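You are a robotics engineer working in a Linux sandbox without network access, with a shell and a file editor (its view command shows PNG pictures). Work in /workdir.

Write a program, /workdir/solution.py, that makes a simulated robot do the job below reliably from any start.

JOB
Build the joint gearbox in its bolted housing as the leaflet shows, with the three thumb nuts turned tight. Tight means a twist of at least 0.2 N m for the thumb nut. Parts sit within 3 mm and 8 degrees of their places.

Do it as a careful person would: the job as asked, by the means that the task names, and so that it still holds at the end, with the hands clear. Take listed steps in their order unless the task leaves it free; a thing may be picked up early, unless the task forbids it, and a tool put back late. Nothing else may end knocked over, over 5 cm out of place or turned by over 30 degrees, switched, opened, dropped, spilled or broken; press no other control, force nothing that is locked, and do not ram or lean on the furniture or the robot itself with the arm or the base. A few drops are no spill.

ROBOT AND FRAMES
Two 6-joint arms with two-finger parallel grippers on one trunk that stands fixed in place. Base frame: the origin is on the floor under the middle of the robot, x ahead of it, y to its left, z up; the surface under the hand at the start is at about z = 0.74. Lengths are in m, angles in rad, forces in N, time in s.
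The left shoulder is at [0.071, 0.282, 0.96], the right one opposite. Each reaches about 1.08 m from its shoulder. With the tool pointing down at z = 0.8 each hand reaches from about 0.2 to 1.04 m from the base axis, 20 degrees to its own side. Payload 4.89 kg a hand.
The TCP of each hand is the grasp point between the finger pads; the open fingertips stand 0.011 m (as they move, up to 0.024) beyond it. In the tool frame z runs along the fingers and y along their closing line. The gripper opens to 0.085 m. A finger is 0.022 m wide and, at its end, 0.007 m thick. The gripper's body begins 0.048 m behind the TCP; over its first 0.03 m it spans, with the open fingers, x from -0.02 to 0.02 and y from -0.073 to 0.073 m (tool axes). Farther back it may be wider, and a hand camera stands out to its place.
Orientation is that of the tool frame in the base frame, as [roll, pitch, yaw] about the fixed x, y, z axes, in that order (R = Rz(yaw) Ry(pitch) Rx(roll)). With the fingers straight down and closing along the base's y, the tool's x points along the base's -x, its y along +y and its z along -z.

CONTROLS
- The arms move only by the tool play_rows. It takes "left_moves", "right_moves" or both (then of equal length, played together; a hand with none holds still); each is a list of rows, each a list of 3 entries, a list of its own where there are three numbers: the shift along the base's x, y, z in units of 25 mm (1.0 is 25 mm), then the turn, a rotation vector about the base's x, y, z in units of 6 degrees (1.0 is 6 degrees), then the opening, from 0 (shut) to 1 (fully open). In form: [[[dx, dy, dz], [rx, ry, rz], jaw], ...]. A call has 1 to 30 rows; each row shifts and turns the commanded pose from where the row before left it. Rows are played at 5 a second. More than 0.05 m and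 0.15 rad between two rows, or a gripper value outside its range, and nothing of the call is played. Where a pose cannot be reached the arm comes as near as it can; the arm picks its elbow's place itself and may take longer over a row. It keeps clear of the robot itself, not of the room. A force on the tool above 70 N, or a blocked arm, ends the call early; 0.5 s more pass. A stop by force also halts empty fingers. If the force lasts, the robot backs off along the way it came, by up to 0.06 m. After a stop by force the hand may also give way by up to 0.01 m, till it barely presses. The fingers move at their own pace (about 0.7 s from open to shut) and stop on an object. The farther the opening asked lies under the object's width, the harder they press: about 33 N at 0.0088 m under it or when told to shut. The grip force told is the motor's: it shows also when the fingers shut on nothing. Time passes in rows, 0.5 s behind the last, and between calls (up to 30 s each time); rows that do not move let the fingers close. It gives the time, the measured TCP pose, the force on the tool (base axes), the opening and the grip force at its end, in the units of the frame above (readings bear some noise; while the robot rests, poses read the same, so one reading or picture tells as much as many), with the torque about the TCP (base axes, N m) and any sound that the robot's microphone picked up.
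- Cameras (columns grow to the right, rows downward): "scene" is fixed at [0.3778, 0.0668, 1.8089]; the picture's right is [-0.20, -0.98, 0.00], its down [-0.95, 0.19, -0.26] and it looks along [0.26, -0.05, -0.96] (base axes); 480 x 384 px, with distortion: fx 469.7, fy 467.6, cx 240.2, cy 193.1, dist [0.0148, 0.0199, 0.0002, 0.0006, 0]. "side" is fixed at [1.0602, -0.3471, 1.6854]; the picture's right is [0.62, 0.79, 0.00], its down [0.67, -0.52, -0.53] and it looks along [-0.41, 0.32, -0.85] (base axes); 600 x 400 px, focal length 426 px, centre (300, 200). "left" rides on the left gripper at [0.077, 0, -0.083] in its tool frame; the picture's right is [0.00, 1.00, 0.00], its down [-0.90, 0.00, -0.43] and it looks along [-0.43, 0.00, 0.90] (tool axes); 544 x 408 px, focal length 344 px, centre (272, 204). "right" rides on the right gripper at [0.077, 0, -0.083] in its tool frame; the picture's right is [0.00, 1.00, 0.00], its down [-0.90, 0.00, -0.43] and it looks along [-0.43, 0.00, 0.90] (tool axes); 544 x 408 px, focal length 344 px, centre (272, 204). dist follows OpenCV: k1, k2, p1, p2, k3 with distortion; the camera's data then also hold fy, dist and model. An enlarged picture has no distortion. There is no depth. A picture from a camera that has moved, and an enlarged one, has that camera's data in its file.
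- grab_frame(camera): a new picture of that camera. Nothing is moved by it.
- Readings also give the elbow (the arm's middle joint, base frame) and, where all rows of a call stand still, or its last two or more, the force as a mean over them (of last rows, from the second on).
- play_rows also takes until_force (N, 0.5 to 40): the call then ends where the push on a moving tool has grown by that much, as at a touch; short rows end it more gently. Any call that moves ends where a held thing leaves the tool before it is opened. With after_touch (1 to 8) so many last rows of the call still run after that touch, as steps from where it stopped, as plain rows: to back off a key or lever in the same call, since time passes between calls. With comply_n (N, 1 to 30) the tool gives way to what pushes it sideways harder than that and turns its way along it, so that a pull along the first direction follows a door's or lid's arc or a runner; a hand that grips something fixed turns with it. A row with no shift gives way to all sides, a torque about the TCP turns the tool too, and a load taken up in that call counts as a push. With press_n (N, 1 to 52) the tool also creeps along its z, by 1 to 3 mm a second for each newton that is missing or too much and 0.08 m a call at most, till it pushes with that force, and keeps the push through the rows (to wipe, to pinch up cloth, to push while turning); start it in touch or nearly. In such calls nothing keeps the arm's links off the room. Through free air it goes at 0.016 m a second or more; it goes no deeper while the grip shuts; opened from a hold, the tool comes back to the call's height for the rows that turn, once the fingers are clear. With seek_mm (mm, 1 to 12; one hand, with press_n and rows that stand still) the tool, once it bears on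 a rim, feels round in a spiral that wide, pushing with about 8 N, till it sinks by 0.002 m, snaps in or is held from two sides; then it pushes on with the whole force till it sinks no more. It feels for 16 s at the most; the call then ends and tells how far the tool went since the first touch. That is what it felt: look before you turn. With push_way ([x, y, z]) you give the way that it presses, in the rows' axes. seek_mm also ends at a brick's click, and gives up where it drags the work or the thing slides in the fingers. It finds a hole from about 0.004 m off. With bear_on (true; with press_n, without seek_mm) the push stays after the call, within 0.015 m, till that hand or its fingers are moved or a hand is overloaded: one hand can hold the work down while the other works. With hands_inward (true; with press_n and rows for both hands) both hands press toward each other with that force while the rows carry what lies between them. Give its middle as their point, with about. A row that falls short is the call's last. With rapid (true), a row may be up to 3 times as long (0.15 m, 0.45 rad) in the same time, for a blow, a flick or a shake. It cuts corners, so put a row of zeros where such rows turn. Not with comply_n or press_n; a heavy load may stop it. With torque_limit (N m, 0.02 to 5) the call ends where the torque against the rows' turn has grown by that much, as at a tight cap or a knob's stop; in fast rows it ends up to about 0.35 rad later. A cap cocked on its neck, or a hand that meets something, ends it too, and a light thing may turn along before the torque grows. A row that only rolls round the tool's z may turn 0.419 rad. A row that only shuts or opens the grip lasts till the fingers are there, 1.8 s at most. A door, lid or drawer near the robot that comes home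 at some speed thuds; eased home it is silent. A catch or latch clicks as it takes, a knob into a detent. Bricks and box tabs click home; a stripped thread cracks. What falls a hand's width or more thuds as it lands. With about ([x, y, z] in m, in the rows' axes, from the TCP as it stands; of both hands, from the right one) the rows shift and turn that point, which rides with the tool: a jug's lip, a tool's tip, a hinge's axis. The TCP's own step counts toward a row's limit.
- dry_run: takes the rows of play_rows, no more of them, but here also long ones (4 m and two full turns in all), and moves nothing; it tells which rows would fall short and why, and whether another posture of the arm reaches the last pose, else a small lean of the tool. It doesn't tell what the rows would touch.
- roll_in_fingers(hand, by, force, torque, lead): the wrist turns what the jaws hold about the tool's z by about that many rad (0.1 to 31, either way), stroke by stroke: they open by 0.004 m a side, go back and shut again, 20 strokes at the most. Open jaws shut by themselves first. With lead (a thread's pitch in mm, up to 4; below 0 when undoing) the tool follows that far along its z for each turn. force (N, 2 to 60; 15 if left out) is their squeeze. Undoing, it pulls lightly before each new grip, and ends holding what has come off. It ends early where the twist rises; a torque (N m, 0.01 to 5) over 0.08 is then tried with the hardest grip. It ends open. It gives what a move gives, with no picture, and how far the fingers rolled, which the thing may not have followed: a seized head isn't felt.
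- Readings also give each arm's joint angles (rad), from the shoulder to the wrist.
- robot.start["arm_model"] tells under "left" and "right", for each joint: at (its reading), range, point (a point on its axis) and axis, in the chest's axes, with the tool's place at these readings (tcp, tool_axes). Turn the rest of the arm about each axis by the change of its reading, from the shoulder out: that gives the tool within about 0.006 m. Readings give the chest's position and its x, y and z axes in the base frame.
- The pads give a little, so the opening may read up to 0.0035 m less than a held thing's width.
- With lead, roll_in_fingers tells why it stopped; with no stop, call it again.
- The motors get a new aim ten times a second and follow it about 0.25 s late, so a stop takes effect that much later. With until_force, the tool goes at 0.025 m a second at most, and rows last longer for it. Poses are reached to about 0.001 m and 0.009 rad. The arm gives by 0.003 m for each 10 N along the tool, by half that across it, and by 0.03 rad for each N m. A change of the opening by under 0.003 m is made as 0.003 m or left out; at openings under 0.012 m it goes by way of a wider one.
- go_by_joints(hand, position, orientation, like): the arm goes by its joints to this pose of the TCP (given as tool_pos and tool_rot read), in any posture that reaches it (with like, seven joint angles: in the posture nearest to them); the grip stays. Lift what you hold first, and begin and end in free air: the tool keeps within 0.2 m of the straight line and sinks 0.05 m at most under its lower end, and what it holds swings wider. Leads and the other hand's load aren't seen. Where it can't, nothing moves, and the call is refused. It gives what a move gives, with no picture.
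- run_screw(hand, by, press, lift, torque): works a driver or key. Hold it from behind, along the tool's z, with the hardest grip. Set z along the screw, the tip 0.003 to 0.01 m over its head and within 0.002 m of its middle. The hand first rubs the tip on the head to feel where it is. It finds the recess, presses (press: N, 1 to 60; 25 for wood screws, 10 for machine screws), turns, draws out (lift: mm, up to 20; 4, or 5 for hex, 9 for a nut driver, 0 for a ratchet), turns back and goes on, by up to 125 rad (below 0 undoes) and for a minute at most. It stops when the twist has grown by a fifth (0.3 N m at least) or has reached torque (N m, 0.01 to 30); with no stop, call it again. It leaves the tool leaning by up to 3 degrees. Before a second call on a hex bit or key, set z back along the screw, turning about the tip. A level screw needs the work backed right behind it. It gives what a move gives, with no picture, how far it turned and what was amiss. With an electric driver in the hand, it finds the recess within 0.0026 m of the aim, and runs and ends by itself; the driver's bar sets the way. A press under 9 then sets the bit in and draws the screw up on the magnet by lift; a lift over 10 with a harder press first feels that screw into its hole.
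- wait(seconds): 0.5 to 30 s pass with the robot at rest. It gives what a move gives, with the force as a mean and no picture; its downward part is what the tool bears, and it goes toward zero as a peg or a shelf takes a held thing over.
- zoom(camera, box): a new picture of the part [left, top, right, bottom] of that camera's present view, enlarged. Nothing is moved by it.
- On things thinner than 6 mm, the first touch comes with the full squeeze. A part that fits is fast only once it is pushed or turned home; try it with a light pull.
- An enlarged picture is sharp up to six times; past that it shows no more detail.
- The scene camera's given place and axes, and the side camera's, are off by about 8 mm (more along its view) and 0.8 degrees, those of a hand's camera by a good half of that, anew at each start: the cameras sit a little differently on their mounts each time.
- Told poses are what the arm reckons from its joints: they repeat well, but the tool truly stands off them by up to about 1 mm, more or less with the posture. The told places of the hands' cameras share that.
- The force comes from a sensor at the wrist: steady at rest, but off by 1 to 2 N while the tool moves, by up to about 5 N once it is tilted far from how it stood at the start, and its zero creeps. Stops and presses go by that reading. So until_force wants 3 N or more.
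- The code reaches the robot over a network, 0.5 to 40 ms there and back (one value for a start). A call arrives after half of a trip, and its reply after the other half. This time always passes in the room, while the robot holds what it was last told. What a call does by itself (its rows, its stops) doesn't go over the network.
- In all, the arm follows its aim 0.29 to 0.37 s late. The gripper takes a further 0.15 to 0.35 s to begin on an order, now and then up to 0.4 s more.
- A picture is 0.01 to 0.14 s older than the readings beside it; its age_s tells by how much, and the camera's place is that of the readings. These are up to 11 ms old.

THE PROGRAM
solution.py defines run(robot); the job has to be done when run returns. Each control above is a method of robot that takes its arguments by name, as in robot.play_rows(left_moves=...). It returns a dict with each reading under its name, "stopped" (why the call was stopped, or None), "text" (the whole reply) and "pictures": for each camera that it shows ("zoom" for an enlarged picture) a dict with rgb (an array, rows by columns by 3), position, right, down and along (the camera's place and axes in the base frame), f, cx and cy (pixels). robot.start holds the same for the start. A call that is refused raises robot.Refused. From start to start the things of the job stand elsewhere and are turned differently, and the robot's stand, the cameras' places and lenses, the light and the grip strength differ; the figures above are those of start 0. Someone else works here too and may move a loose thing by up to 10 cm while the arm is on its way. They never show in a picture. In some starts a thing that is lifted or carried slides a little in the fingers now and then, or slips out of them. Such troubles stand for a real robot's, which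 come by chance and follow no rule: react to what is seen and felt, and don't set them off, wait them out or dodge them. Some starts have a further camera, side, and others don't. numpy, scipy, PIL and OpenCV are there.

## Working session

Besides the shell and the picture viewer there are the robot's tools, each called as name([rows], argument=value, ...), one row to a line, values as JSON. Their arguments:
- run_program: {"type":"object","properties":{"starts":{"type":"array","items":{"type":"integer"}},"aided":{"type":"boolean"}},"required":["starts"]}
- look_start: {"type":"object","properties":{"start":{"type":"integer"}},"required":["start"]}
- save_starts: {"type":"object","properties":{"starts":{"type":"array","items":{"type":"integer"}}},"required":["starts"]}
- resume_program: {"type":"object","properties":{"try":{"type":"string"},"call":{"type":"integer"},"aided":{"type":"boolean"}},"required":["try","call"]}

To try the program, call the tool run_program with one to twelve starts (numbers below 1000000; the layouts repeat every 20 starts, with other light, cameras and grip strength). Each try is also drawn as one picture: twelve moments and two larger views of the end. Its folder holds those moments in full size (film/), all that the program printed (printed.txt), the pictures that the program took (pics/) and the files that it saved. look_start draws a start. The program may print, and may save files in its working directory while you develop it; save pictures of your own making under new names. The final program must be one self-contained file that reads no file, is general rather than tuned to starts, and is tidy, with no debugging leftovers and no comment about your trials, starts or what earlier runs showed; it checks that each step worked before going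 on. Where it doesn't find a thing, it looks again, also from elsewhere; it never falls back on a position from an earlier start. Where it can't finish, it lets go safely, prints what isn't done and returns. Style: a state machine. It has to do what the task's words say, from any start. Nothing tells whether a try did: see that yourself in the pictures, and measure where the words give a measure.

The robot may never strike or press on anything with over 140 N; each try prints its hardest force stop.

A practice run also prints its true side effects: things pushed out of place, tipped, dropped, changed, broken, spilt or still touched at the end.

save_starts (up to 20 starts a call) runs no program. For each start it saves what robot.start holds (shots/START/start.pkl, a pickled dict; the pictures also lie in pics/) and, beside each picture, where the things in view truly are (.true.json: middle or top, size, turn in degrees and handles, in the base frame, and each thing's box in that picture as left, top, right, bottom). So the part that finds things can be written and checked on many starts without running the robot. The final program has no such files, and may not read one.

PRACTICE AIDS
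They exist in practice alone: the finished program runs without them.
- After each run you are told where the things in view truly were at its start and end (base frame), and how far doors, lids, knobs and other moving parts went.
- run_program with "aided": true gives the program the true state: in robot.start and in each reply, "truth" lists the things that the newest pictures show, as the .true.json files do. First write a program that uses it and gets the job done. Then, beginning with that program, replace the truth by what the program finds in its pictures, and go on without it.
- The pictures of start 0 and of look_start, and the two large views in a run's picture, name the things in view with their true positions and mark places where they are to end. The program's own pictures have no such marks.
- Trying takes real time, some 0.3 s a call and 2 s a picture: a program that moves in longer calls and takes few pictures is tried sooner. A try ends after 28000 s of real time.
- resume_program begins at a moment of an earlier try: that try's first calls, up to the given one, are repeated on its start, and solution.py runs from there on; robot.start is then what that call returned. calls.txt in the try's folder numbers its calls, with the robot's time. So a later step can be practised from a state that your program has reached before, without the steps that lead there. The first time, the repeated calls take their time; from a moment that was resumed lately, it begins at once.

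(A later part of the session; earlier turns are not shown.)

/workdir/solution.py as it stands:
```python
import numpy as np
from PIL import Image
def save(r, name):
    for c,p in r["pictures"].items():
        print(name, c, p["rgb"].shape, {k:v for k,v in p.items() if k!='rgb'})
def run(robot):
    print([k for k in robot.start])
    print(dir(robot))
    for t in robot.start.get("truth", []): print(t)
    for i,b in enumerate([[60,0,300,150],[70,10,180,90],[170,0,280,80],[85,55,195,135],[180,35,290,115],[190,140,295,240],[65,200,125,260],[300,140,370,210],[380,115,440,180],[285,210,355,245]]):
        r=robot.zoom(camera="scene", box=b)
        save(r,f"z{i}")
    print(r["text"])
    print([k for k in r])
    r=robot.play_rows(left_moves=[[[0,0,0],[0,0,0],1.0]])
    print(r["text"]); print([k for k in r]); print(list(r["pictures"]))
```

View /tmp/m.png

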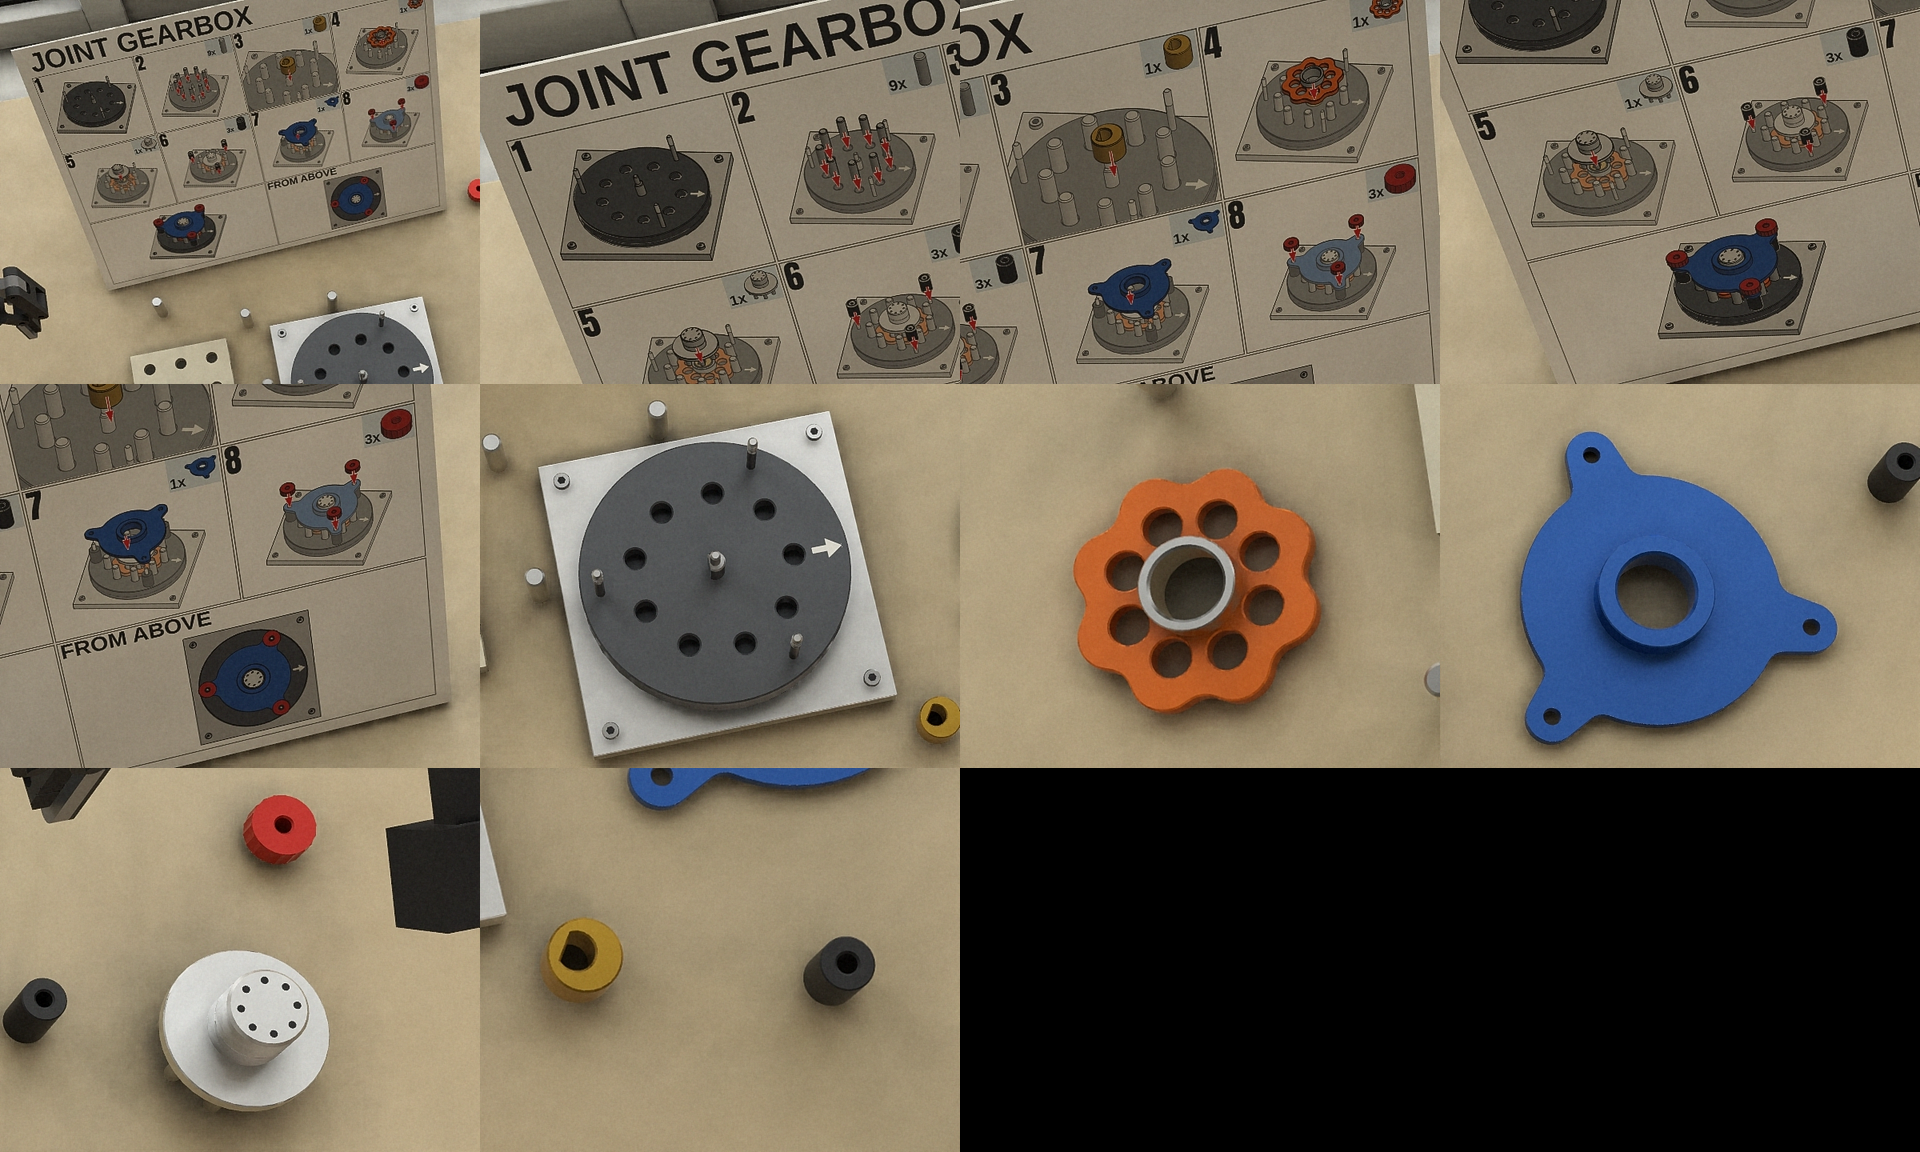

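```bash
cd /workdir; mkdir -p dev; cat > dev/base.py <<'EOF'
import numpy as np, pickle, math
from scipy.spatial.transform import Rotation as Rot
def Rof(rpy): return Rot.from_euler('xyz', rpy).as_matrix()
def down(yaw, tilt=0.0):
    """yaw 0: camera on the near side (-x). tilt>0 leans the fingers toward the camera's opposite side"""
    return Rot.from_euler('z', yaw).as_matrix() @ np.diag([-1.,1,-1]) @ Rot.from_euler('y', tilt).as_matrix()
class Bot:
    def __init__(s, robot):
        s.r=robot; s.last=robot.start; s.jaw={h:min(1,robot.start[h+'_width']/0.085) for h in ('left','right')}; s.log=[]
    def pose(s,h): return np.array(s.last[h+'_tool_pos']), Rof(s.last[h+'_tool_rot'])
    def move(s,h,p,R=None,jaw=None,step=0.045,hold=0,**kw):
        p0,R0=s.pose(h)
        if R is None: R=R0
        if jaw is not None: s.jaw[h]=jaw
        d=np.array(p)-p0; w=Rot.from_matrix(R@R0.T).as_rotvec()
        n=max(1,int(math.ceil(max(np.linalg.norm(d)/step,np.linalg.norm(w)/0.14))))
        rows=[[list(map(float,d/n/0.025)),list(map(float,w/n/math.radians(6))),s.jaw[h]]]*n+[[[0,0,0],[0,0,0],s.jaw[h]]]*hold
        while rows:
            s.last=s.r.play_rows(**{h+'_moves':rows[:30]},**kw); rows=rows[30:]
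            if s.last['stopped']: print('stopped',s.last['stopped']); break
        return s.last
    def zoom(s,cam,P,half,name=''):
        if cam in('left','right'):
            p,R=s.pose(cam); c=p+R@[0.077,0,-0.083]; v=R.T@(np.array(P)-c)
            z=v@[-0.4312,0,0.9022]; u=272+344.5*v[1]/z; w=204+344.5*(v@[-0.9022,0,-0.4312])/z
            hw=half*344.5/z; box=[u-hw*4/3,w-hw,u+hw*4/3,w+hw]
        box=[int(round(b)) for b in box]
        box=[max(0,box[0]),max(0,box[1]),min(544,box[2]),min(408,box[3])]
        r=s.r.zoom(camera=cam,box=box); return r['pictures']['zoom']
    def look(s,h,P,dist,yaw,elev):
        """camera axis through P, elev = angle of axis below horizontal"""
        R=down(yaw, -(math.pi/2-elev-0.4459))
        al=R@[-0.4312,0,0.9022]; c=np.array(P)-al*dist; p=c-R@[0.077,0,-0.083]
        s.move(h,p,R); print('look',p.round(3),np.round(s.pose(h)[0]-p,4),al.round(2))
EOF
cat dev/base.py > solution.py; cat >> solution.py <<'EOF'
def run(robot):
    b=Bot(robot)
    H=np.array([0.655,0.0,0.77])
    b.move('left',[0.55,0.40,1.05])
    b.move('right',[0.6,-0.1,1.05])
    b.look('right',[0.93,0.04,0.86],0.42,0,math.radians(35))
    robot.grab_frame(camera='right')
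    for box in ([60,60,280,225],[160,60,380,225],[260,60,480,225],[60,150,280,315],[260,150,480,315]):
        robot.zoom(camera='right',box=box)
    b.look('right',H,0.25,0,math.radians(90))
    r=robot.grab_frame(camera='right'); print(r['text']); print(r['truth'])
    b.zoom('right',H,0.09); b.zoom('right',H,0.025)
    b.look('right',H,0.27,0,math.radians(45))
    robot.grab_frame(camera='right'); b.zoom('right',H,0.07); b.zoom('right',H,0.027)
EOF
```

```text
(no output)
```

run_program(starts=[0], aided=true)

```text
start 0: the program ran to its end; ended at 9 s after 17 calls; force stops 0; side effects: none; picture: runs/003_start0/film.png
truly, at the start (base frame, m): ring pin middle [0.787, 0.213, 0.76], turned 29.0 degrees; ring pin middle [0.568, 0.257, 0.76], turned -90.0 degrees; ring pin middle [0.481, -0.04, 0.76], turned 114.0 degrees; ring pin middle [0.443, 0.076, 0.76], turned 147.0 degrees; ring pin middle [0.665, 0.105, 0.76], turned -1.0 degrees; ring pin middle [0.753, 0.116, 0.76], turned 57.0 degrees; ring pin middle [0.754, 0.014, 0.76], turned 117.0 degrees; ring pin middle [0.58, 0.172, 0.76], turned -147.0 degrees; ring pin middle [0.703, 0.348, 0.76], turned -87.0 degrees; cam middle [0.539, -0.112, 0.75], turned -124.0 degrees; lobed disc middle [0.623, 0.344, 0.749], turned 177.0 degrees; output flange middle [0.643, -0.402, 0.764], turned -98.0 degrees; gearbox cover middle [0.65, -0.208, 0.749], turned -172.0 degrees; spacer middle [0.518, -0.194, 0.754], turned 18.0 degrees; spacer middle [0.448, -0.332, 0.754], turned -4.0 degrees; spacer middle [0.669, -0.325, 0.754], turned -123.0 degrees
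truly, at the end (base frame, m): ring pin middle [0.787, 0.213, 0.76], turned 29.0 degrees; ring pin middle [0.568, 0.257, 0.76], turned -90.0 degrees; ring pin middle [0.481, -0.04, 0.76], turned 114.0 degrees; ring pin middle [0.443, 0.076, 0.76], turned 147.0 degrees; ring pin middle [0.665, 0.105, 0.76], turned -1.0 degrees; ring pin middle [0.753, 0.116, 0.76], turned 57.0 degrees; ring pin middle [0.754, 0.014, 0.76], turned 117.0 degrees; ring pin middle [0.58, 0.172, 0.76], turned -147.0 degrees; ring pin middle [0.703, 0.348, 0.76], turned -87.0 degrees; cam middle [0.539, -0.112, 0.75], turned -124.0 degrees; lobed disc middle [0.623, 0.344, 0.749], turned 177.0 degrees; output flange middle [0.643, -0.402, 0.764], turned -98.0 degrees; gearbox cover middle [0.65, -0.208, 0.749], turned -172.0 degrees; spacer middle [0.518, -0.194, 0.754], turned 18.0 degrees; spacer middle [0.448, -0.332, 0.754], turned -4.0 degrees; spacer middle [0.669, -0.325, 0.754], turned -123.0 degrees
look [0.694 0.04  1.066] [-0.0006 -0.0005  0.0003] [ 0.82  0.   -0.57]
look [0.689 0.    0.912] [ 0.0006  0.0005 -0.0002] [-0.  0. -1.]
taken
[{'name': 'ring pin', 'centre': [0.787, 0.213, 0.76], 'size': [0.012, 0.012, 0.04], 'yaw': 29.0, 'tilt': 0, 'foot_top_z': [0.74, 0.779]}, {'name': 'ring pin', 'centre': [0.568, 0.257, 0.76], 'size': [0.012, 0.012, 0.04], 'yaw': -90.0, 'tilt': 0, 'foot_top_z': [0.74, 0.779]}, {'name': 'ring pin', 'centre': [0.481, -0.04, 0.76], 'size': [0.012, 0.012, 0.04], 'yaw': 114.0, 'tilt': 0, 'foot_top_z': [0.74, 0.779]}, {'name': 'ring pin', 'centre': [0.443, 0.076, 0.76], 'size': [0.012, 0.012, 0.04], 'yaw': 147.0, 'tilt': 0, 'foot_top_z': [0.74, 0.779]}, {'name': 'ring pin', 'centre': [0.665, 0.105, 0.76], 'size': [0.012, 0.012, 0.04], 'yaw': -1.0, 'tilt':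 0, 'foot_top_z': [0.74, 0.779]}, {'name': 'ring pin', 'centre': [0.753, 0.116, 0.76], 'size': [0.012, 0.012, 0.04], 'yaw': 57.0, 'tilt': 0, 'foot_top_z': [0.74, 0.779]}, {'name': 'ring pin', 'centre': [0.754, 0.014, 0.76], 'size': [0.012, 0.012, 0.04], 'yaw': 117.0, 'tilt': 0, 'foot_top_z': [0.74, 0.779]}, {'name': 'ring pin', 'centre': [0.58, 0.172, 0.76], 'size': [0.012, 0.012, 0.04], 'yaw': -147.0, 'tilt': 0, 'foot_top_z': [0.74, 0.779]}, {'name': 'ring pin', 'centre': [0.703, 0.348, 0.76], 'size': [0.012, 0.012, 0.04], 'yaw': -87.0, 'tilt': 0, 'foot_top_z': [0.74, 0.779]}, {'name': 'cam', 'centre': [0.539, -0.112, 0.75], 'size': [0.025, 0.025, 0.02], 'yaw': -124.0, 'tilt': 0, 'foot_top_z': [0.74, 0.76]}, {'name': 'lobed disc', 'centre': [0.623, 0.344, 0.749], 'size': [0.084, 0.084, 0.019], 'yaw': 177.0, 'tilt': 0, 'foot_top_z': [0.74, 0.759]}, {'name': 'output flange', 'centre': [0.643, -0.402, 0.764], 'size': [0.066, 0.066, 0.048], 'yaw': -98.0, 'tilt': 0, 'foot_top_z': [0.74, 0.788]}, {'name': 'gearbox cover', 'centre': [0.65, -0.208, 0.749], 'size': [0.136, 0.141, 0.017], 'yaw': -172.0, 'tilt': 0, 'foot_top_z': [0.74, 0.757]}, {'name': 'spacer', 'centre': [0.518, -0.194, 0.754], 'size': [0.018, 0.017, 0.028], 'yaw': 18.0, 'tilt': 0, 'foot_top_z': [0.74, 0.768]}, {'name': 'spacer', 'centre': [0.448, -0.332, 0.754], 'size': [0.018, 0.017, 0.028], 'yaw': -4.0, 'tilt': 0, 'foot_top_z': [0.74, 0.768]}, {'name': 'spacer', 'centre': [0.669, -0.325, 0.754], 'size': [0.018, 0.017, 0.028], 'yaw': -123.0, 'tilt': 0, 'foot_top_z': [0.74, 0.768]}]
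look [0.564 0.    0.908] [ 0.0009 -0.0007  0.0001] [ 0.71  0.   -0.71]
```

```bash
cd /workdir; cat > dev/mont.py <<'EOF'
import sys,glob
from PIL import Image, ImageDraw
# mont.py cols scale files...
cols=int(sys.argv[1]); sc=float(sys.argv[2]); fs=sys.argv[3:]
w,h=int(544*sc),int(408*sc)
W=Image.new('RGB',(w*cols,h*((len(fs)+cols-1)//cols)))
for i,f in enumerate(fs):
    im=Image.open(f).convert('RGB'); k=min(w/im.width,h/im.height); im=im.resize((int(im.width*k),int(im.height*k)),Image.LANCZOS)
    ImageDraw.Draw(im).text((3,3),f.split('/')[-1][:-4],fill=(255,255,0))
    W.paste(im,((i%cols)*w,(i//cols)*h))
W.save('/tmp/m.png')
EOF
python3 dev/mont.py 4 0.9 $(ls runs/003_start0/pics/*.png | grep -v 000_); cat runs/003_start0/pics/00[1-3]*.json
```

```text
cat: 'runs/003_start0/pics/00[1-3]*.json': No such file or directory
```

View /tmp/m.png

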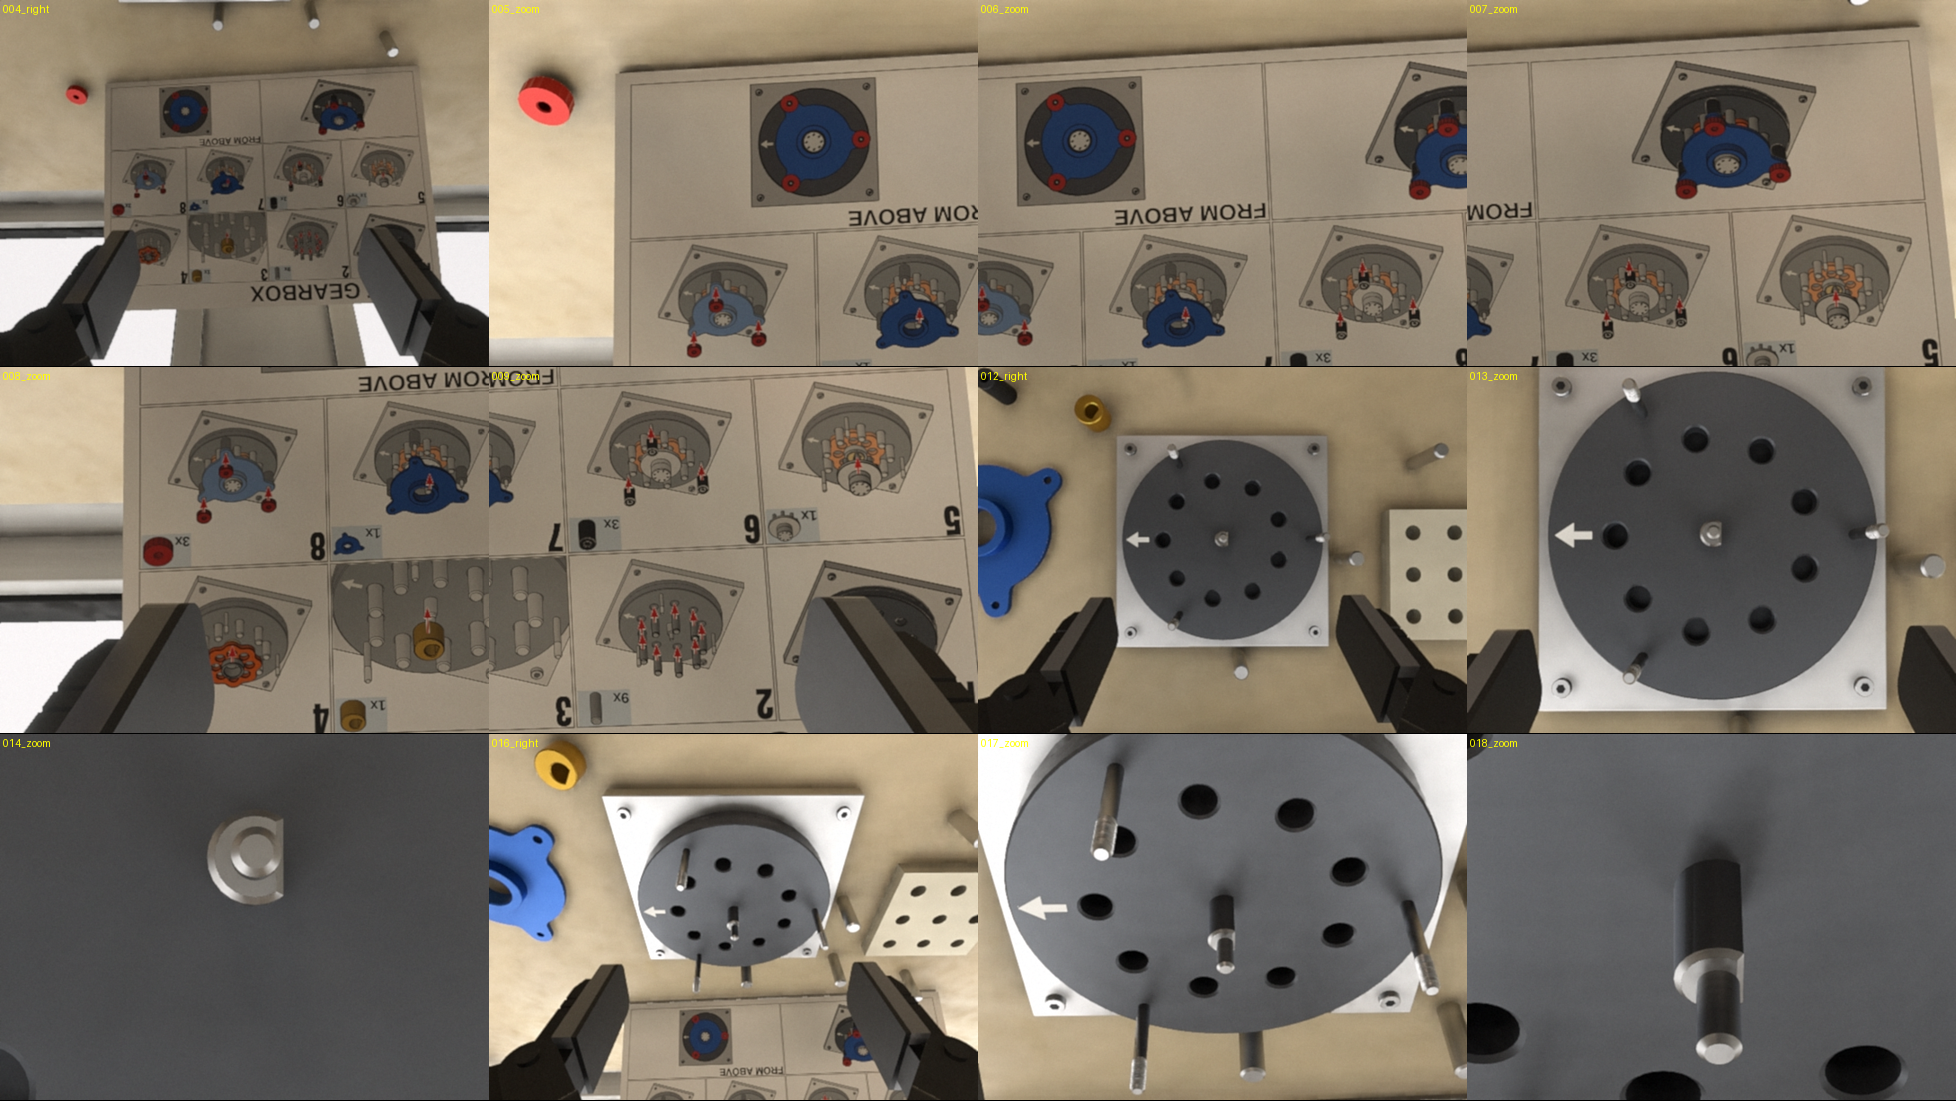

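```bash
cd /workdir; python3 -c "
import json,glob,pickle,numpy as np,collections
D=collections.defaultdict(list)
for n in range(20):
    T={}
    for f in glob.glob(f'shots/{n}/pics/*.true.json'):
        for t in json.load(open(f))['things']: T[(t['name'],tuple(t['centre']))]=t
    s=pickle.load(open(f'shots/{n}/start.pkl','rb'))
    c=collections.Counter(k[0] for k in T)
    for k,t in T.items(): D[k[0]].append(t['centre']+[t['tilt']]+t['size']+t['foot_top_z'])
    print(n,len(T),list(s['pictures']),s['left_tool_pos'],s['right_tool_pos'],s['chest position'],s['pictures']['left']['f'],s['pictures']['right']['f'],s['pictures']['scene']['position'],s['pictures']['scene']['f'], 'dist' in s['pictures']['left'], s['left_tool_rot'][2], s['pictures']['left']['rgb'].shape)
for k,v in D.items():
    v=np.array(v); print(k,len(v),v.min(0),v.max(0))
"
```

```text
0 16 ['scene', 'right', 'left', 'side'] [0.6897, 0.3365, 1.0196] [0.6369, -0.2691, 1.0929] [-0.0, -0.0001, 0.9601] 344.5 344.5 [0.3778 0.0668 1.8089] 469.7 False 3.14 (408, 544, 3)
1 16 ['scene', 'right', 'left', 'side'] [0.5503, 0.1068, 1.0927] [0.5577, -0.285, 1.0595] [-0.0002, -0.0001, 0.9598] 344.5 344.5 [0.1793 0.     1.7834] 412.3 False -3.142 (408, 544, 3)
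2 16 ['scene', 'right', 'left', 'side'] [0.597, 0.243, 1.0262] [0.5387, -0.155, 1.11] [0.0, 0.0002, 0.9601] 344.5 344.5 [ 0.8069 -0.1573  1.7654] 411.9 False 3.141 (408, 544, 3)
3 16 ['scene', 'right', 'left', 'side'] [0.5427, 0.1395, 1.0934] [0.6462, -0.3147, 1.0544] [-0.0, -0.0, 0.96] 344.5 344.5 [ 0.2915 -0.1076  1.8599] 481.4 False 3.141 (408, 544, 3)
4 16 ['scene', 'right', 'left', 'side'] [0.6653, 0.3964, 1.0189] [0.5333, -0.1739, 1.0503] [-0.0, 0.0, 0.9599] 344.5 344.5 [0.2648 0.1981 1.8021] 497.1 False -3.141 (408, 544, 3)
5 16 ['scene', 'right', 'left', 'side'] [0.5241, 0.2, 1.067] [0.6368, -0.3178, 1.0211] [0.0001, -0.0001, 0.96] 344.5 344.5 [0.4056 0.0913 1.8799] 448.0 False -3.14 (408, 544, 3)
6 16 ['scene', 'right', 'left', 'side'] [0.5276, 0.2869, 1.0877] [0.6627, -0.1982, 1.0088] [-0.0002, 0.0001, 0.9599] 344.5 344.5 [0.2807 0.1088 1.7623] 422.0 False 3.141 (408, 544, 3)
7 16 ['scene', 'right', 'left', 'side'] [0.5331, 0.2798, 1.1149] [0.6067, -0.2274, 1.097] [-0.0001, -0.0001, 0.9599] 344.5 344.5 [ 0.3094 -0.0346  1.7732] 402.4 False -3.141 (408, 544, 3)
8 16 ['scene', 'right', 'left', 'side'] [0.6102, 0.5146, 1.0391] [0.4734, -0.0152, 1.115] [0.0, -0.0001, 0.96] 344.5 344.5 [ 0.0906 -0.1281  1.797 ] 458.8 False -3.142 (408, 544, 3)
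9 16 ['scene', 'right', 'left', 'side'] [0.6208, 0.4496, 1.0194] [0.5515, -0.0999, 1.0969] [-0.0, 0.0001, 0.96] 344.5 344.5 [0.275  0.2432 1.7853] 415.0 False -3.14 (408, 544, 3)
10 16 ['scene', 'right', 'left', 'side'] [0.6041, 0.3017, 1.0996] [0.53, -0.1844, 1.0082] [0.0001, 0.0, 0.96] 344.5 344.5 [0.4012 0.1921 1.8066] 386.0 False 3.141 (408, 544, 3)
11 16 ['scene', 'right', 'left', 'side'] [0.5374, 0.1598, 1.0778] [0.6027, -0.3765, 1.0371] [-0.0001, 0.0001, 0.96] 344.5 344.5 [ 0.1379 -0.2367  1.777 ] 399.2 False -3.14 (408, 544, 3)
12 16 ['scene', 'right', 'left', 'side'] [0.6453, 0.4034, 1.0664] [0.5471, -0.1222, 1.1135] [0.0001, -0.0001, 0.9599] 344.5 344.5 [0.5059 0.3411 1.7619] 422.3 False -3.141 (408, 544, 3)
13 16 ['scene', 'right', 'left', 'side'] [0.5741, 0.3706, 1.081] [0.5554, -0.0758, 1.0148] [0.0001, 0.0001, 0.9601] 344.5 344.5 [0.2154 0.0792 1.8028] 418.7 False 3.141 (408, 544, 3)
14 16 ['scene', 'right', 'left', 'side'] [0.5004, 0.3504, 1.091] [0.5505, -0.1061, 1.0125] [0.0, -0.0001, 0.9599] 344.5 344.5 [ 0.8609 -0.0387  1.8302] 417.9 False 3.14 (408, 544, 3)
15 16 ['scene', 'right', 'left', 'side'] [0.6108, 0.3473, 1.0303] [0.5309, -0.1796, 1.0487] [-0.0001, 0.0001, 0.9601] 344.5 344.5 [0.4531 0.2388 1.8077] 406.6 False -3.141 (408, 544, 3)
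16 16 ['scene', 'right', 'left', 'side'] [0.6185, 0.4775, 1.0118] [0.5415, -0.1426, 1.0543] [0.0, -0.0001, 0.9599] 344.5 344.5 [0.3152 0.1133 1.8912] 471.2 False -3.141 (408, 544, 3)
17 16 ['scene', 'right', 'left', 'side'] [0.52, 0.2095, 1.0921] [0.6214, -0.341, 1.0906] [0.0001, 0.0001, 0.9599] 344.5 344.5 [ 0.3228 -0.0465  1.864 ] 417.6 False 3.141 (408, 544, 3)
18 16 ['scene', 'right', 'left', 'side'] [0.552, 0.0945, 1.0906] [0.5726, -0.5152, 1.0627] [0.0001, -0.0, 0.9601] 344.5 344.5 [ 0.1787 -0.2787  2.1492] 513.1 False 3.141 (408, 544, 3)
19 16 ['scene', 'right', 'left', 'side'] [0.5343, 0.17, 1.1148] [0.6509, -0.2948, 1.0426] [0.0001, 0.0, 0.9601] 344.5 344.5 [0.113  0.2268 1.7845] 397.8 False -3.141 (408, 544, 3)
ring pin 180 [ 0.298 -0.202  0.76   0.     0.012  0.012  0.04   0.74   0.779] [0.869 0.509 0.765 0.    0.012 0.012 0.04  0.745 0.784]
cam 20 [ 0.288 -0.112  0.75   0.     0.025  0.025  0.02   0.74   0.76 ] [0.838 0.48  0.75  0.    0.025 0.025 0.02  0.74  0.76 ]
lobed disc 20 [ 0.308 -0.072  0.749  0.     0.084  0.084  0.019  0.74   0.759] [0.667 0.523 0.749 0.    0.084 0.084 0.019 0.74  0.759]
output flange 20 [ 0.301 -0.521  0.764  0.     0.066  0.066  0.048  0.74   0.788] [0.778 0.201 0.764 0.    0.066 0.066 0.048 0.74  0.788]
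gearbox cover 20 [ 0.525 -0.316  0.748  0.     0.136  0.141  0.017  0.74   0.757] [ 0.765 -0.039  0.749  0.     0.136  0.141  0.017  0.74   0.757]
spacer 60 [ 0.324 -0.495  0.754  0.     0.018  0.017  0.028  0.74   0.768] [0.918 0.162 0.754 0.    0.018 0.017 0.028 0.74  0.768]
```

```bash
cd /workdir; cat dev/base.py > solution.py; cat >> solution.py <<'EOF'
def run(robot):
    b=Bot(robot)
    b.move('left',[0.55,0.45,1.05])
    for P,half in (([0.539,-0.112,0.755],0.022),([0.643,-0.402,0.765],0.042),([0.518,-0.194,0.76],0.022),([0.65,-0.208,0.75],0.08),([0.481,-0.04,0.765],0.025),([0.47,-0.258,0.75],0.025)):
        b.look('right',P,0.22,0,math.radians(90)); b.zoom('right',P,half)
        b.look('right',P,0.26,0,math.radians(40)); b.zoom('right',P,half)
    P=[0.643,-0.402,0.765]
    b.move('right',[0.6,-0.4,0.95],down(0))
    b.move('right',[0.6,-0.4,0.95],down(1.57))
    b.look('right',P,0.30,1.57,math.radians(25)); b.zoom('right',P,0.04)
    b.move('right',[0.6,-0.4,0.95],down(1.57))
    b.move('right',[0.55,-0.4,1.0],down(0))
    P=[0.623,0.344,0.75]
    b.look('left',P,0.22,0,math.radians(90)); b.zoom('left',P,0.05)
    b.look('left',P,0.26,0,math.radians(40)); b.zoom('left',P,0.05)
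EOF
```

```text
(no output)
```

run_program(starts=[0])

```text
start 0: the program ran to its end; ended at 44 s after 35 calls; force stops 0; side effects: none; picture: runs/004_start0/film.png
truly, at the start (base frame, m): ring pin middle [0.787, 0.213, 0.76], turned 29.0 degrees; ring pin middle [0.568, 0.257, 0.76], turned -90.0 degrees; ring pin middle [0.481, -0.04, 0.76], turned 114.0 degrees; ring pin middle [0.443, 0.076, 0.76], turned 147.0 degrees; ring pin middle [0.665, 0.105, 0.76], turned -1.0 degrees; ring pin middle [0.753, 0.116, 0.76], turned 57.0 degrees; ring pin middle [0.754, 0.014, 0.76], turned 117.0 degrees; ring pin middle [0.58, 0.172, 0.76], turned -147.0 degrees; ring pin middle [0.703, 0.348, 0.76], turned -87.0 degrees; cam middle [0.539, -0.112, 0.75], turned -124.0 degrees; lobed disc middle [0.623, 0.344, 0.749], turned 177.0 degrees; output flange middle [0.643, -0.402, 0.764], turned -98.0 degrees; gearbox cover middle [0.65, -0.208, 0.749], turned -172.0 degrees; spacer middle [0.518, -0.194, 0.754], turned 18.0 degrees; spacer middle [0.448, -0.332, 0.754], turned -4.0 degrees; spacer middle [0.669, -0.325, 0.754], turned -123.0 degrees
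truly, at the end (base frame, m): ring pin middle [0.787, 0.213, 0.76], turned 29.0 degrees; ring pin middle [0.568, 0.257, 0.76], turned -90.0 degrees; ring pin middle [0.481, -0.04, 0.76], turned 114.0 degrees; ring pin middle [0.443, 0.076, 0.76], turned 147.0 degrees; ring pin middle [0.665, 0.105, 0.76], turned -1.0 degrees; ring pin middle [0.753, 0.116, 0.76], turned 57.0 degrees; ring pin middle [0.754, 0.014, 0.76], turned 117.0 degrees; ring pin middle [0.58, 0.172, 0.76], turned -147.0 degrees; ring pin middle [0.703, 0.348, 0.76], turned -87.0 degrees; cam middle [0.539, -0.112, 0.75], turned -124.0 degrees; lobed disc middle [0.623, 0.344, 0.749], turned 177.0 degrees; output flange middle [0.643, -0.402, 0.764], turned -98.0 degrees; gearbox cover middle [0.65, -0.208, 0.749], turned -172.0 degrees; spacer middle [0.518, -0.194, 0.754], turned 18.0 degrees; spacer middle [0.448, -0.332, 0.754], turned -4.0 degrees; spacer middle [0.669, -0.325, 0.754], turned -123.0 degrees
look [ 0.573 -0.112  0.867] [-0.0003 -0.0002  0.0001] [-0.  0. -1.]
look [ 0.444 -0.112  0.878] [ 0.0001 -0.0005 -0.0003] [ 0.77  0.   -0.64]
look [ 0.677 -0.402  0.877] [-0.0006 -0.0004  0.0005] [-0.  0. -1.]
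look [ 0.548 -0.402  0.888] [ 0.0001  0.0007 -0.0002] [ 0.77  0.   -0.64]
look [ 0.552 -0.194  0.872] [0.0002 0.0004 0.0008] [-0.  0. -1.]
look [ 0.423 -0.194  0.883] [ 0.0003 -0.0013 -0.0007] [ 0.77  0.   -0.64]
look [ 0.684 -0.208  0.862] [ 0.0002  0.0002 -0.0005] [-0.  0. -1.]
look [ 0.555 -0.208  0.873] [-0.0008  0.0005  0.0008] [ 0.77  0.   -0.64]
look [ 0.515 -0.04   0.877] [ 0.0001  0.0003 -0.0001] [-0.  0. -1.]
look [ 0.386 -0.04   0.888] [ 0.0001 -0.0001  0.0003] [ 0.77  0.   -0.64]
look [ 0.504 -0.258  0.862] [ 0.     -0.0002  0.0005] [-0.  0. -1.]
look [ 0.375 -0.258  0.873] [ 0.0002  0.0002 -0.0002] [ 0.77  0.   -0.64]
look [ 0.643 -0.562  0.877] [-0.0003 -0.0005  0.0001] [ 0.    0.91 -0.42]
look [0.657 0.344 0.862] [ 0.0002 -0.0001 -0.0007] [-0.  0. -1.]
look [0.528 0.344 0.873] [-0.0003  0.0001  0.0005] [ 0.77  0.   -0.64]
```

```bash
cd /workdir; python3 dev/mont.py 4 0.85 $(ls runs/004_start0/pics/*.png | grep -v 000_)
```

```text
(no output)
```

View /tmp/m.png

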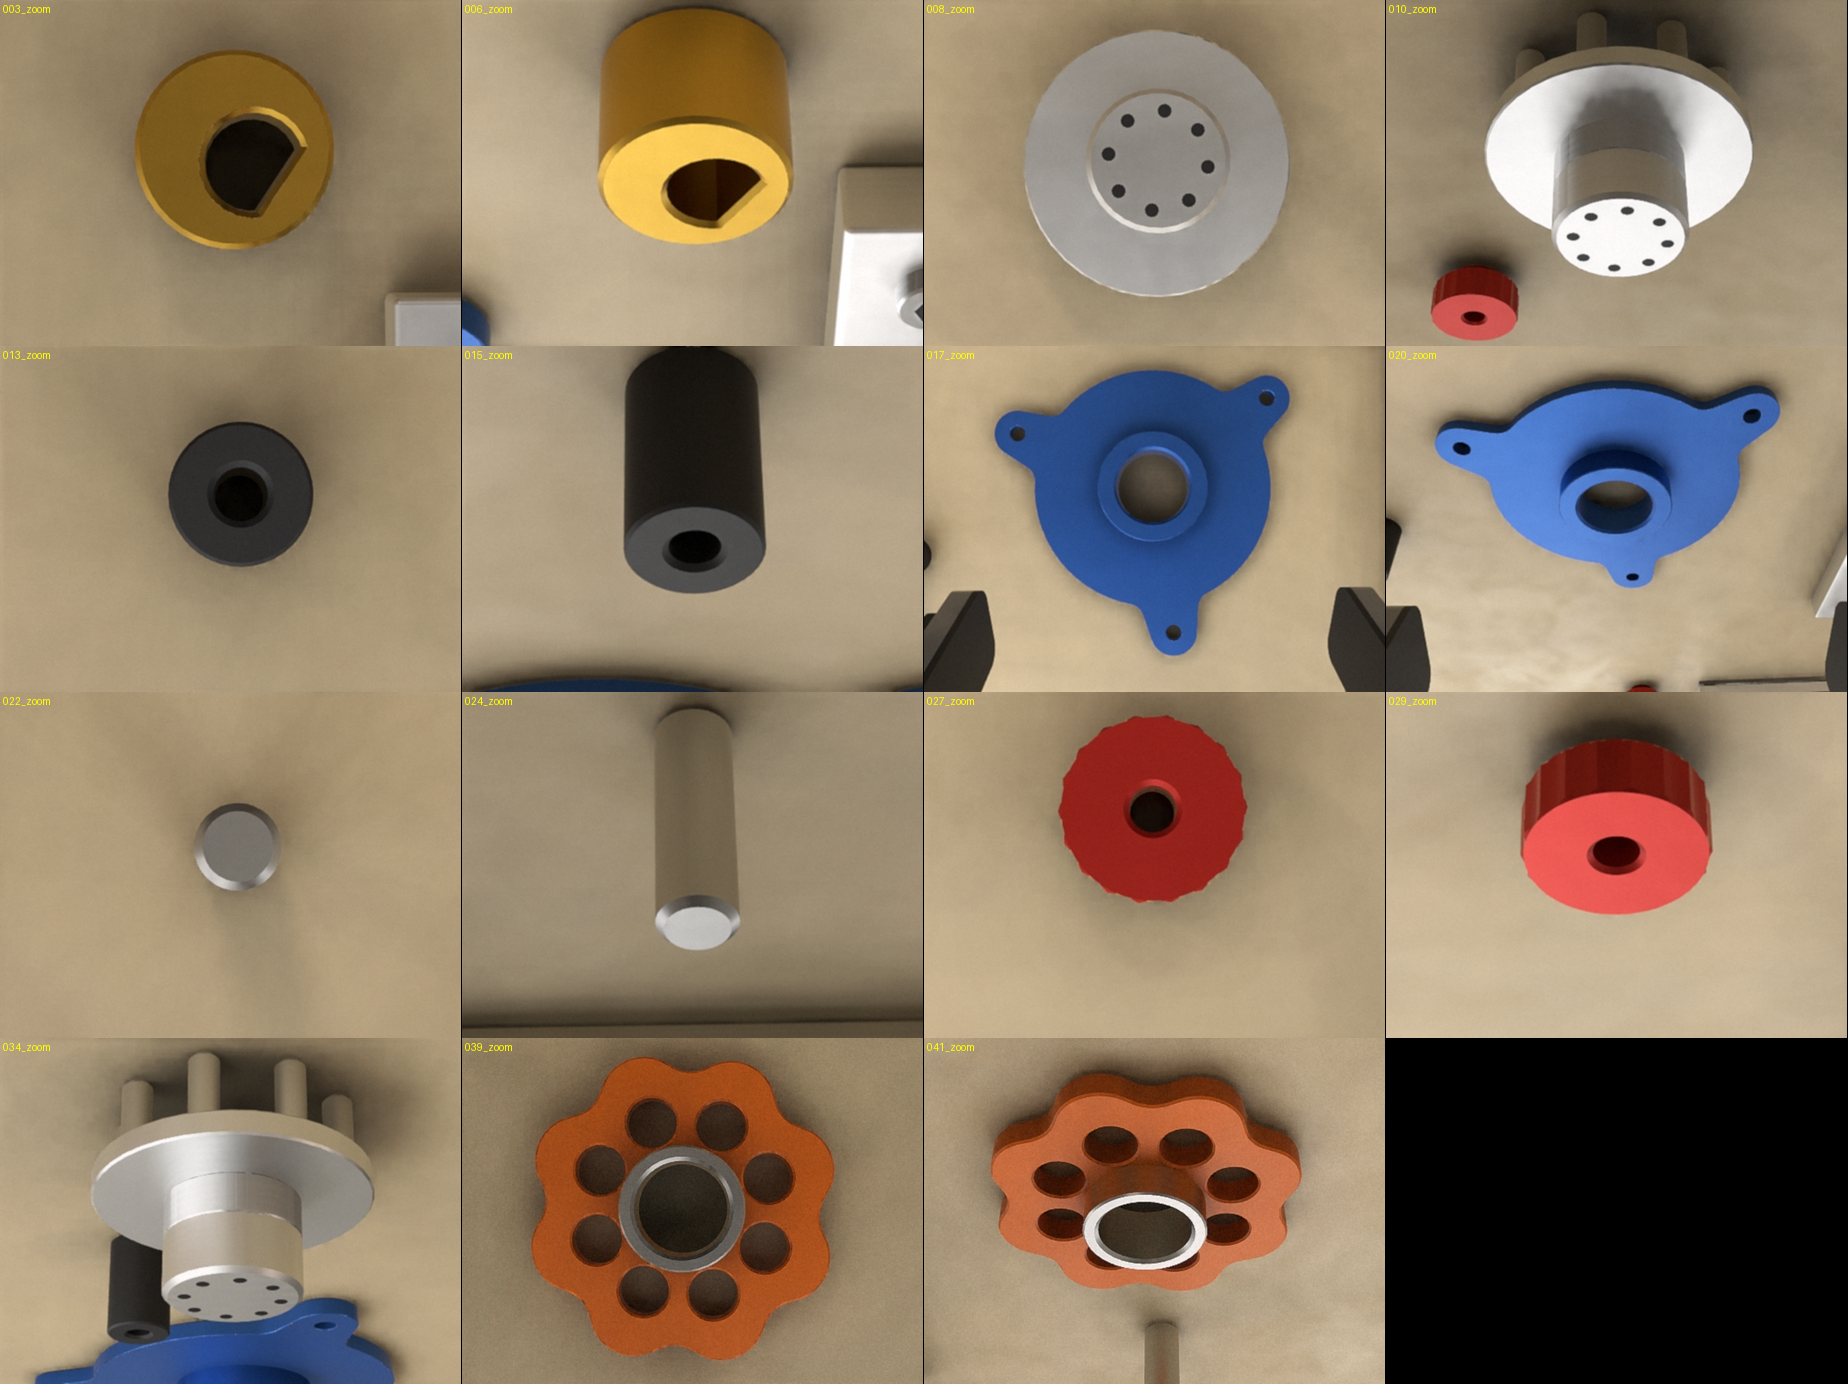

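```bash
cd /workdir; cat dev/base.py > solution.py; cat >> solution.py <<'EOF'
def run(robot):
    b=Bot(robot)
    np.set_printoptions(precision=2,suppress=True)
    H=np.array([0.655,0.0,0.77]); data=[]
    b.move('left',[0.55,0.45,1.05])
    h='right'
    def err(p,R): 
        q,Q=b.pose(h); return np.r_[(q-p)*1000,Rot.from_matrix(Q@R.T).as_rotvec()*1000]
    for k in range(3):
        p=np.array([0.6+0.03*k,-0.1+0.02*k,0.95]);R=down(0.3*k)
        b.move(h,p,R); print('move',err(p,R))
        b.last=robot.wait(seconds=0.5); print(' wait',err(p,R))
        b.last=robot.play_rows(right_moves=[[[0,0,0],[0,0,0],1]]); print(' zero',err(p,R))
        b.last=robot.play_rows(right_moves=[[[0,0,0],[0,0,0],1]]); print(' zero',err(p,R))
        for i in range(3):
            b.move(h,p,R); print(' fix',err(p,R))
        for i in range(4):
            b.last=robot.play_rows(right_moves=[[[0.008,0,0],[0,0,0],1]]); print(' +0.2x',err(p,R))
        for i in range(3):
            b.last=robot.play_rows(right_moves=[[[0,0,-0.2],[0,0,0],1]]*2); print(' -10z',err(p,R))
    for h in ('right','left'):
        s=1 if h=='left' else -1
        for (dx,dy,z,yaw,tilt) in [(0,0,.90,0,0),(0,0,.90,-.8,0),(0,0,.90,-1.6,0),(0,0,.90,0.8,0),(0,0,.90,1.6,0),(0.04,0,.90,0,0),(0,0.04,.90,0,0),(0,-0.04,.90,0,0),(0,0,1.0,0,0),(0.04,0,.90,0,-0.45),(-0.06,0,.88,0,0.35),(0,-0.06,.88,1.57,0.35),(0,0.06,.88,-1.57,0.35)]:
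            b.move(h,[H[0]+dx,H[1]+dy,z],down(yaw,tilt),hold=1)
            pic=b.zoom(h,H,0.075); data.append((h,{k:v for k,v in b.last.items() if k not in('pictures','text')},pic))
        b.move(h,[0.55,0.45*s,1.0],down(0))
    pickle.dump(data,open('cal0.pkl','wb'))
    fing=[]
    for j in (1,0.7,0.5,0.3,0.14,0):
        b.move('right',b.pose('right')[0],jaw=j,hold=4); print(j,b.last['right_width'],b.last['right_gripper_force'])
        fing.append((b.last['right_width'],robot.grab_frame(camera='right')['pictures']['right']))
    pickle.dump(fing,open('fing0.pkl','wb'))
EOF
```

```text
(no output)
```

run_program(starts=[0])

```text
start 0: the program ran to its end; ended at 128 s after 109 calls; force stops 0; side effects: none; picture: runs/005_start0/film.png
truly, at the start (base frame, m): ring pin middle [0.787, 0.213, 0.76], turned 29.0 degrees; ring pin middle [0.568, 0.257, 0.76], turned -90.0 degrees; ring pin middle [0.481, -0.04, 0.76], turned 114.0 degrees; ring pin middle [0.443, 0.076, 0.76], turned 147.0 degrees; ring pin middle [0.665, 0.105, 0.76], turned -1.0 degrees; ring pin middle [0.753, 0.116, 0.76], turned 57.0 degrees; ring pin middle [0.754, 0.014, 0.76], turned 117.0 degrees; ring pin middle [0.58, 0.172, 0.76], turned -147.0 degrees; ring pin middle [0.703, 0.348, 0.76], turned -87.0 degrees; cam middle [0.539, -0.112, 0.75], turned -124.0 degrees; lobed disc middle [0.623, 0.344, 0.749], turned 177.0 degrees; output flange middle [0.643, -0.402, 0.764], turned -98.0 degrees; gearbox cover middle [0.65, -0.208, 0.749], turned -172.0 degrees; spacer middle [0.518, -0.194, 0.754], turned 18.0 degrees; spacer middle [0.448, -0.332, 0.754], turned -4.0 degrees; spacer middle [0.669, -0.325, 0.754], turned -123.0 degrees
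truly, at the end (base frame, m): ring pin middle [0.787, 0.213, 0.76], turned 29.0 degrees; ring pin middle [0.568, 0.257, 0.76], turned -90.0 degrees; ring pin middle [0.481, -0.04, 0.76], turned 114.0 degrees; ring pin middle [0.443, 0.076, 0.76], turned 147.0 degrees; ring pin middle [0.665, 0.105, 0.76], turned -1.0 degrees; ring pin middle [0.753, 0.116, 0.76], turned 57.0 degrees; ring pin middle [0.754, 0.014, 0.76], turned 117.0 degrees; ring pin middle [0.58, 0.172, 0.76], turned -147.0 degrees; ring pin middle [0.703, 0.348, 0.76], turned -87.0 degrees; cam middle [0.539, -0.112, 0.75], turned -124.0 degrees; lobed disc middle [0.623, 0.344, 0.749], turned 177.0 degrees; output flange middle [0.643, -0.402, 0.764], turned -98.0 degrees; gearbox cover middle [0.65, -0.208, 0.749], turned -172.0 degrees; spacer middle [0.518, -0.194, 0.754], turned 18.0 degrees; spacer middle [0.448, -0.332, 0.754], turned -4.0 degrees; spacer middle [0.669, -0.325, 0.754], turned -123.0 degrees
move [-0.3   0.3  -0.4  -3.59  0.   -0.41]
 wait [-0.2   0.1  -0.3  -0.59  0.   -0.59]
 zero [-0.1   0.1  -0.3  -0.59  0.   -0.59]
 zero [-0.2   0.1  -0.3  -0.59  0.   -0.59]
 fix [-0.2   0.1  -0.3  -0.59  0.   -0.59]
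 fix [ 0.    0.    0.5  -0.59  0.   -0.59]
 fix [ 0.    0.    0.5  -0.59  0.   -0.59]
 +0.2x [ 0.5   0.1  -0.2  -0.59  0.   -0.59]
 +0.2x [ 0.4   0.1  -0.1  -0.59  0.   -0.59]
 +0.2x [ 0.4   0.1  -0.1  -0.59  0.   -0.59]
 +0.2x [ 1.4  -0.4  -0.1  -0.59  0.   -0.59]
 -10z [ 1.5  -0.1  -9.6  -0.59  0.   -0.59]
 -10z [  1.3    0.   -20.    -0.59   0.    -0.59]
 -10z [  1.1    0.   -29.8   -0.59   0.    -0.59]
move [-0.3  -0.1  -0.6  -1.52 -0.47  3.59]
 wait [-0.4  -0.1  -0.7  -0.57 -0.18  2.59]
 zero [-0.4  -0.1  -0.7  -0.57 -0.18  2.59]
 zero [-0.4  -0.1  -0.7  -0.57 -0.18  2.59]
 fix [ 0.5  -0.2   0.3  -0.57 -0.18  2.59]
 fix [-0.6   0.    0.4   0.39  0.12 -6.41]
 fix [ 0.5  -0.5   0.2   0.57  0.18  2.59]
 +0.2x [ 0.5  -0.5   0.3   0.57  0.18  2.59]
 +0.2x [ 0.5  -0.5   0.3   0.57  0.18  2.59]
 +0.2x [ 0.5  -0.5   0.3   0.57  0.18  2.59]
 +0.2x [ 1.3   0.4  -0.5   0.57  0.18  2.59]
 -10z [  1.4    0.3  -10.4    0.57   0.18   2.59]
 -10z [  1.3    0.4  -20.4    0.57   0.18   2.59]
 -10z [  1.5    0.3  -29.9    0.57   0.18   2.59]
move [-0.7   0.2   0.   -2.44  0.75  0.59]
 wait [-0.6   0.3   0.1  -1.31 -0.9   0.59]
 zero [-0.6   0.3   0.2  -1.31 -0.9   0.59]
 zero [-0.6   0.3   0.1  -1.31 -0.9   0.59]
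 fix [ 0.2   0.   -0.7  -1.31 -0.9   0.59]
 fix [ 0.3   0.1   0.2  -1.31 -0.9   0.59]
 fix [0.4  0.   0.3  7.09 4.85 0.59]
 +0.2x [0.4  0.   0.3  5.44 3.72 0.59]
 +0.2x [0.4  0.   0.3  5.44 3.72 0.59]
 +0.2x [0.4  0.   0.3  5.44 3.72 0.59]
 +0.2x [0.4  0.   0.3  5.44 3.72 0.59]
 -10z [ 0.3  -0.4  -9.7   5.44  3.72  0.59]
 -10z [  0.4   -0.3  -19.9    5.44   3.72   0.59]
 -10z [  0.5   -0.4  -29.3    5.44   3.72   0.59]
1 0.0853 0.0
0.7 0.0592 0.0
0.5 0.0423 0.0
0.3 0.0252 0.0
0.14 0.0125 0.1
0 0.0 25.0
```

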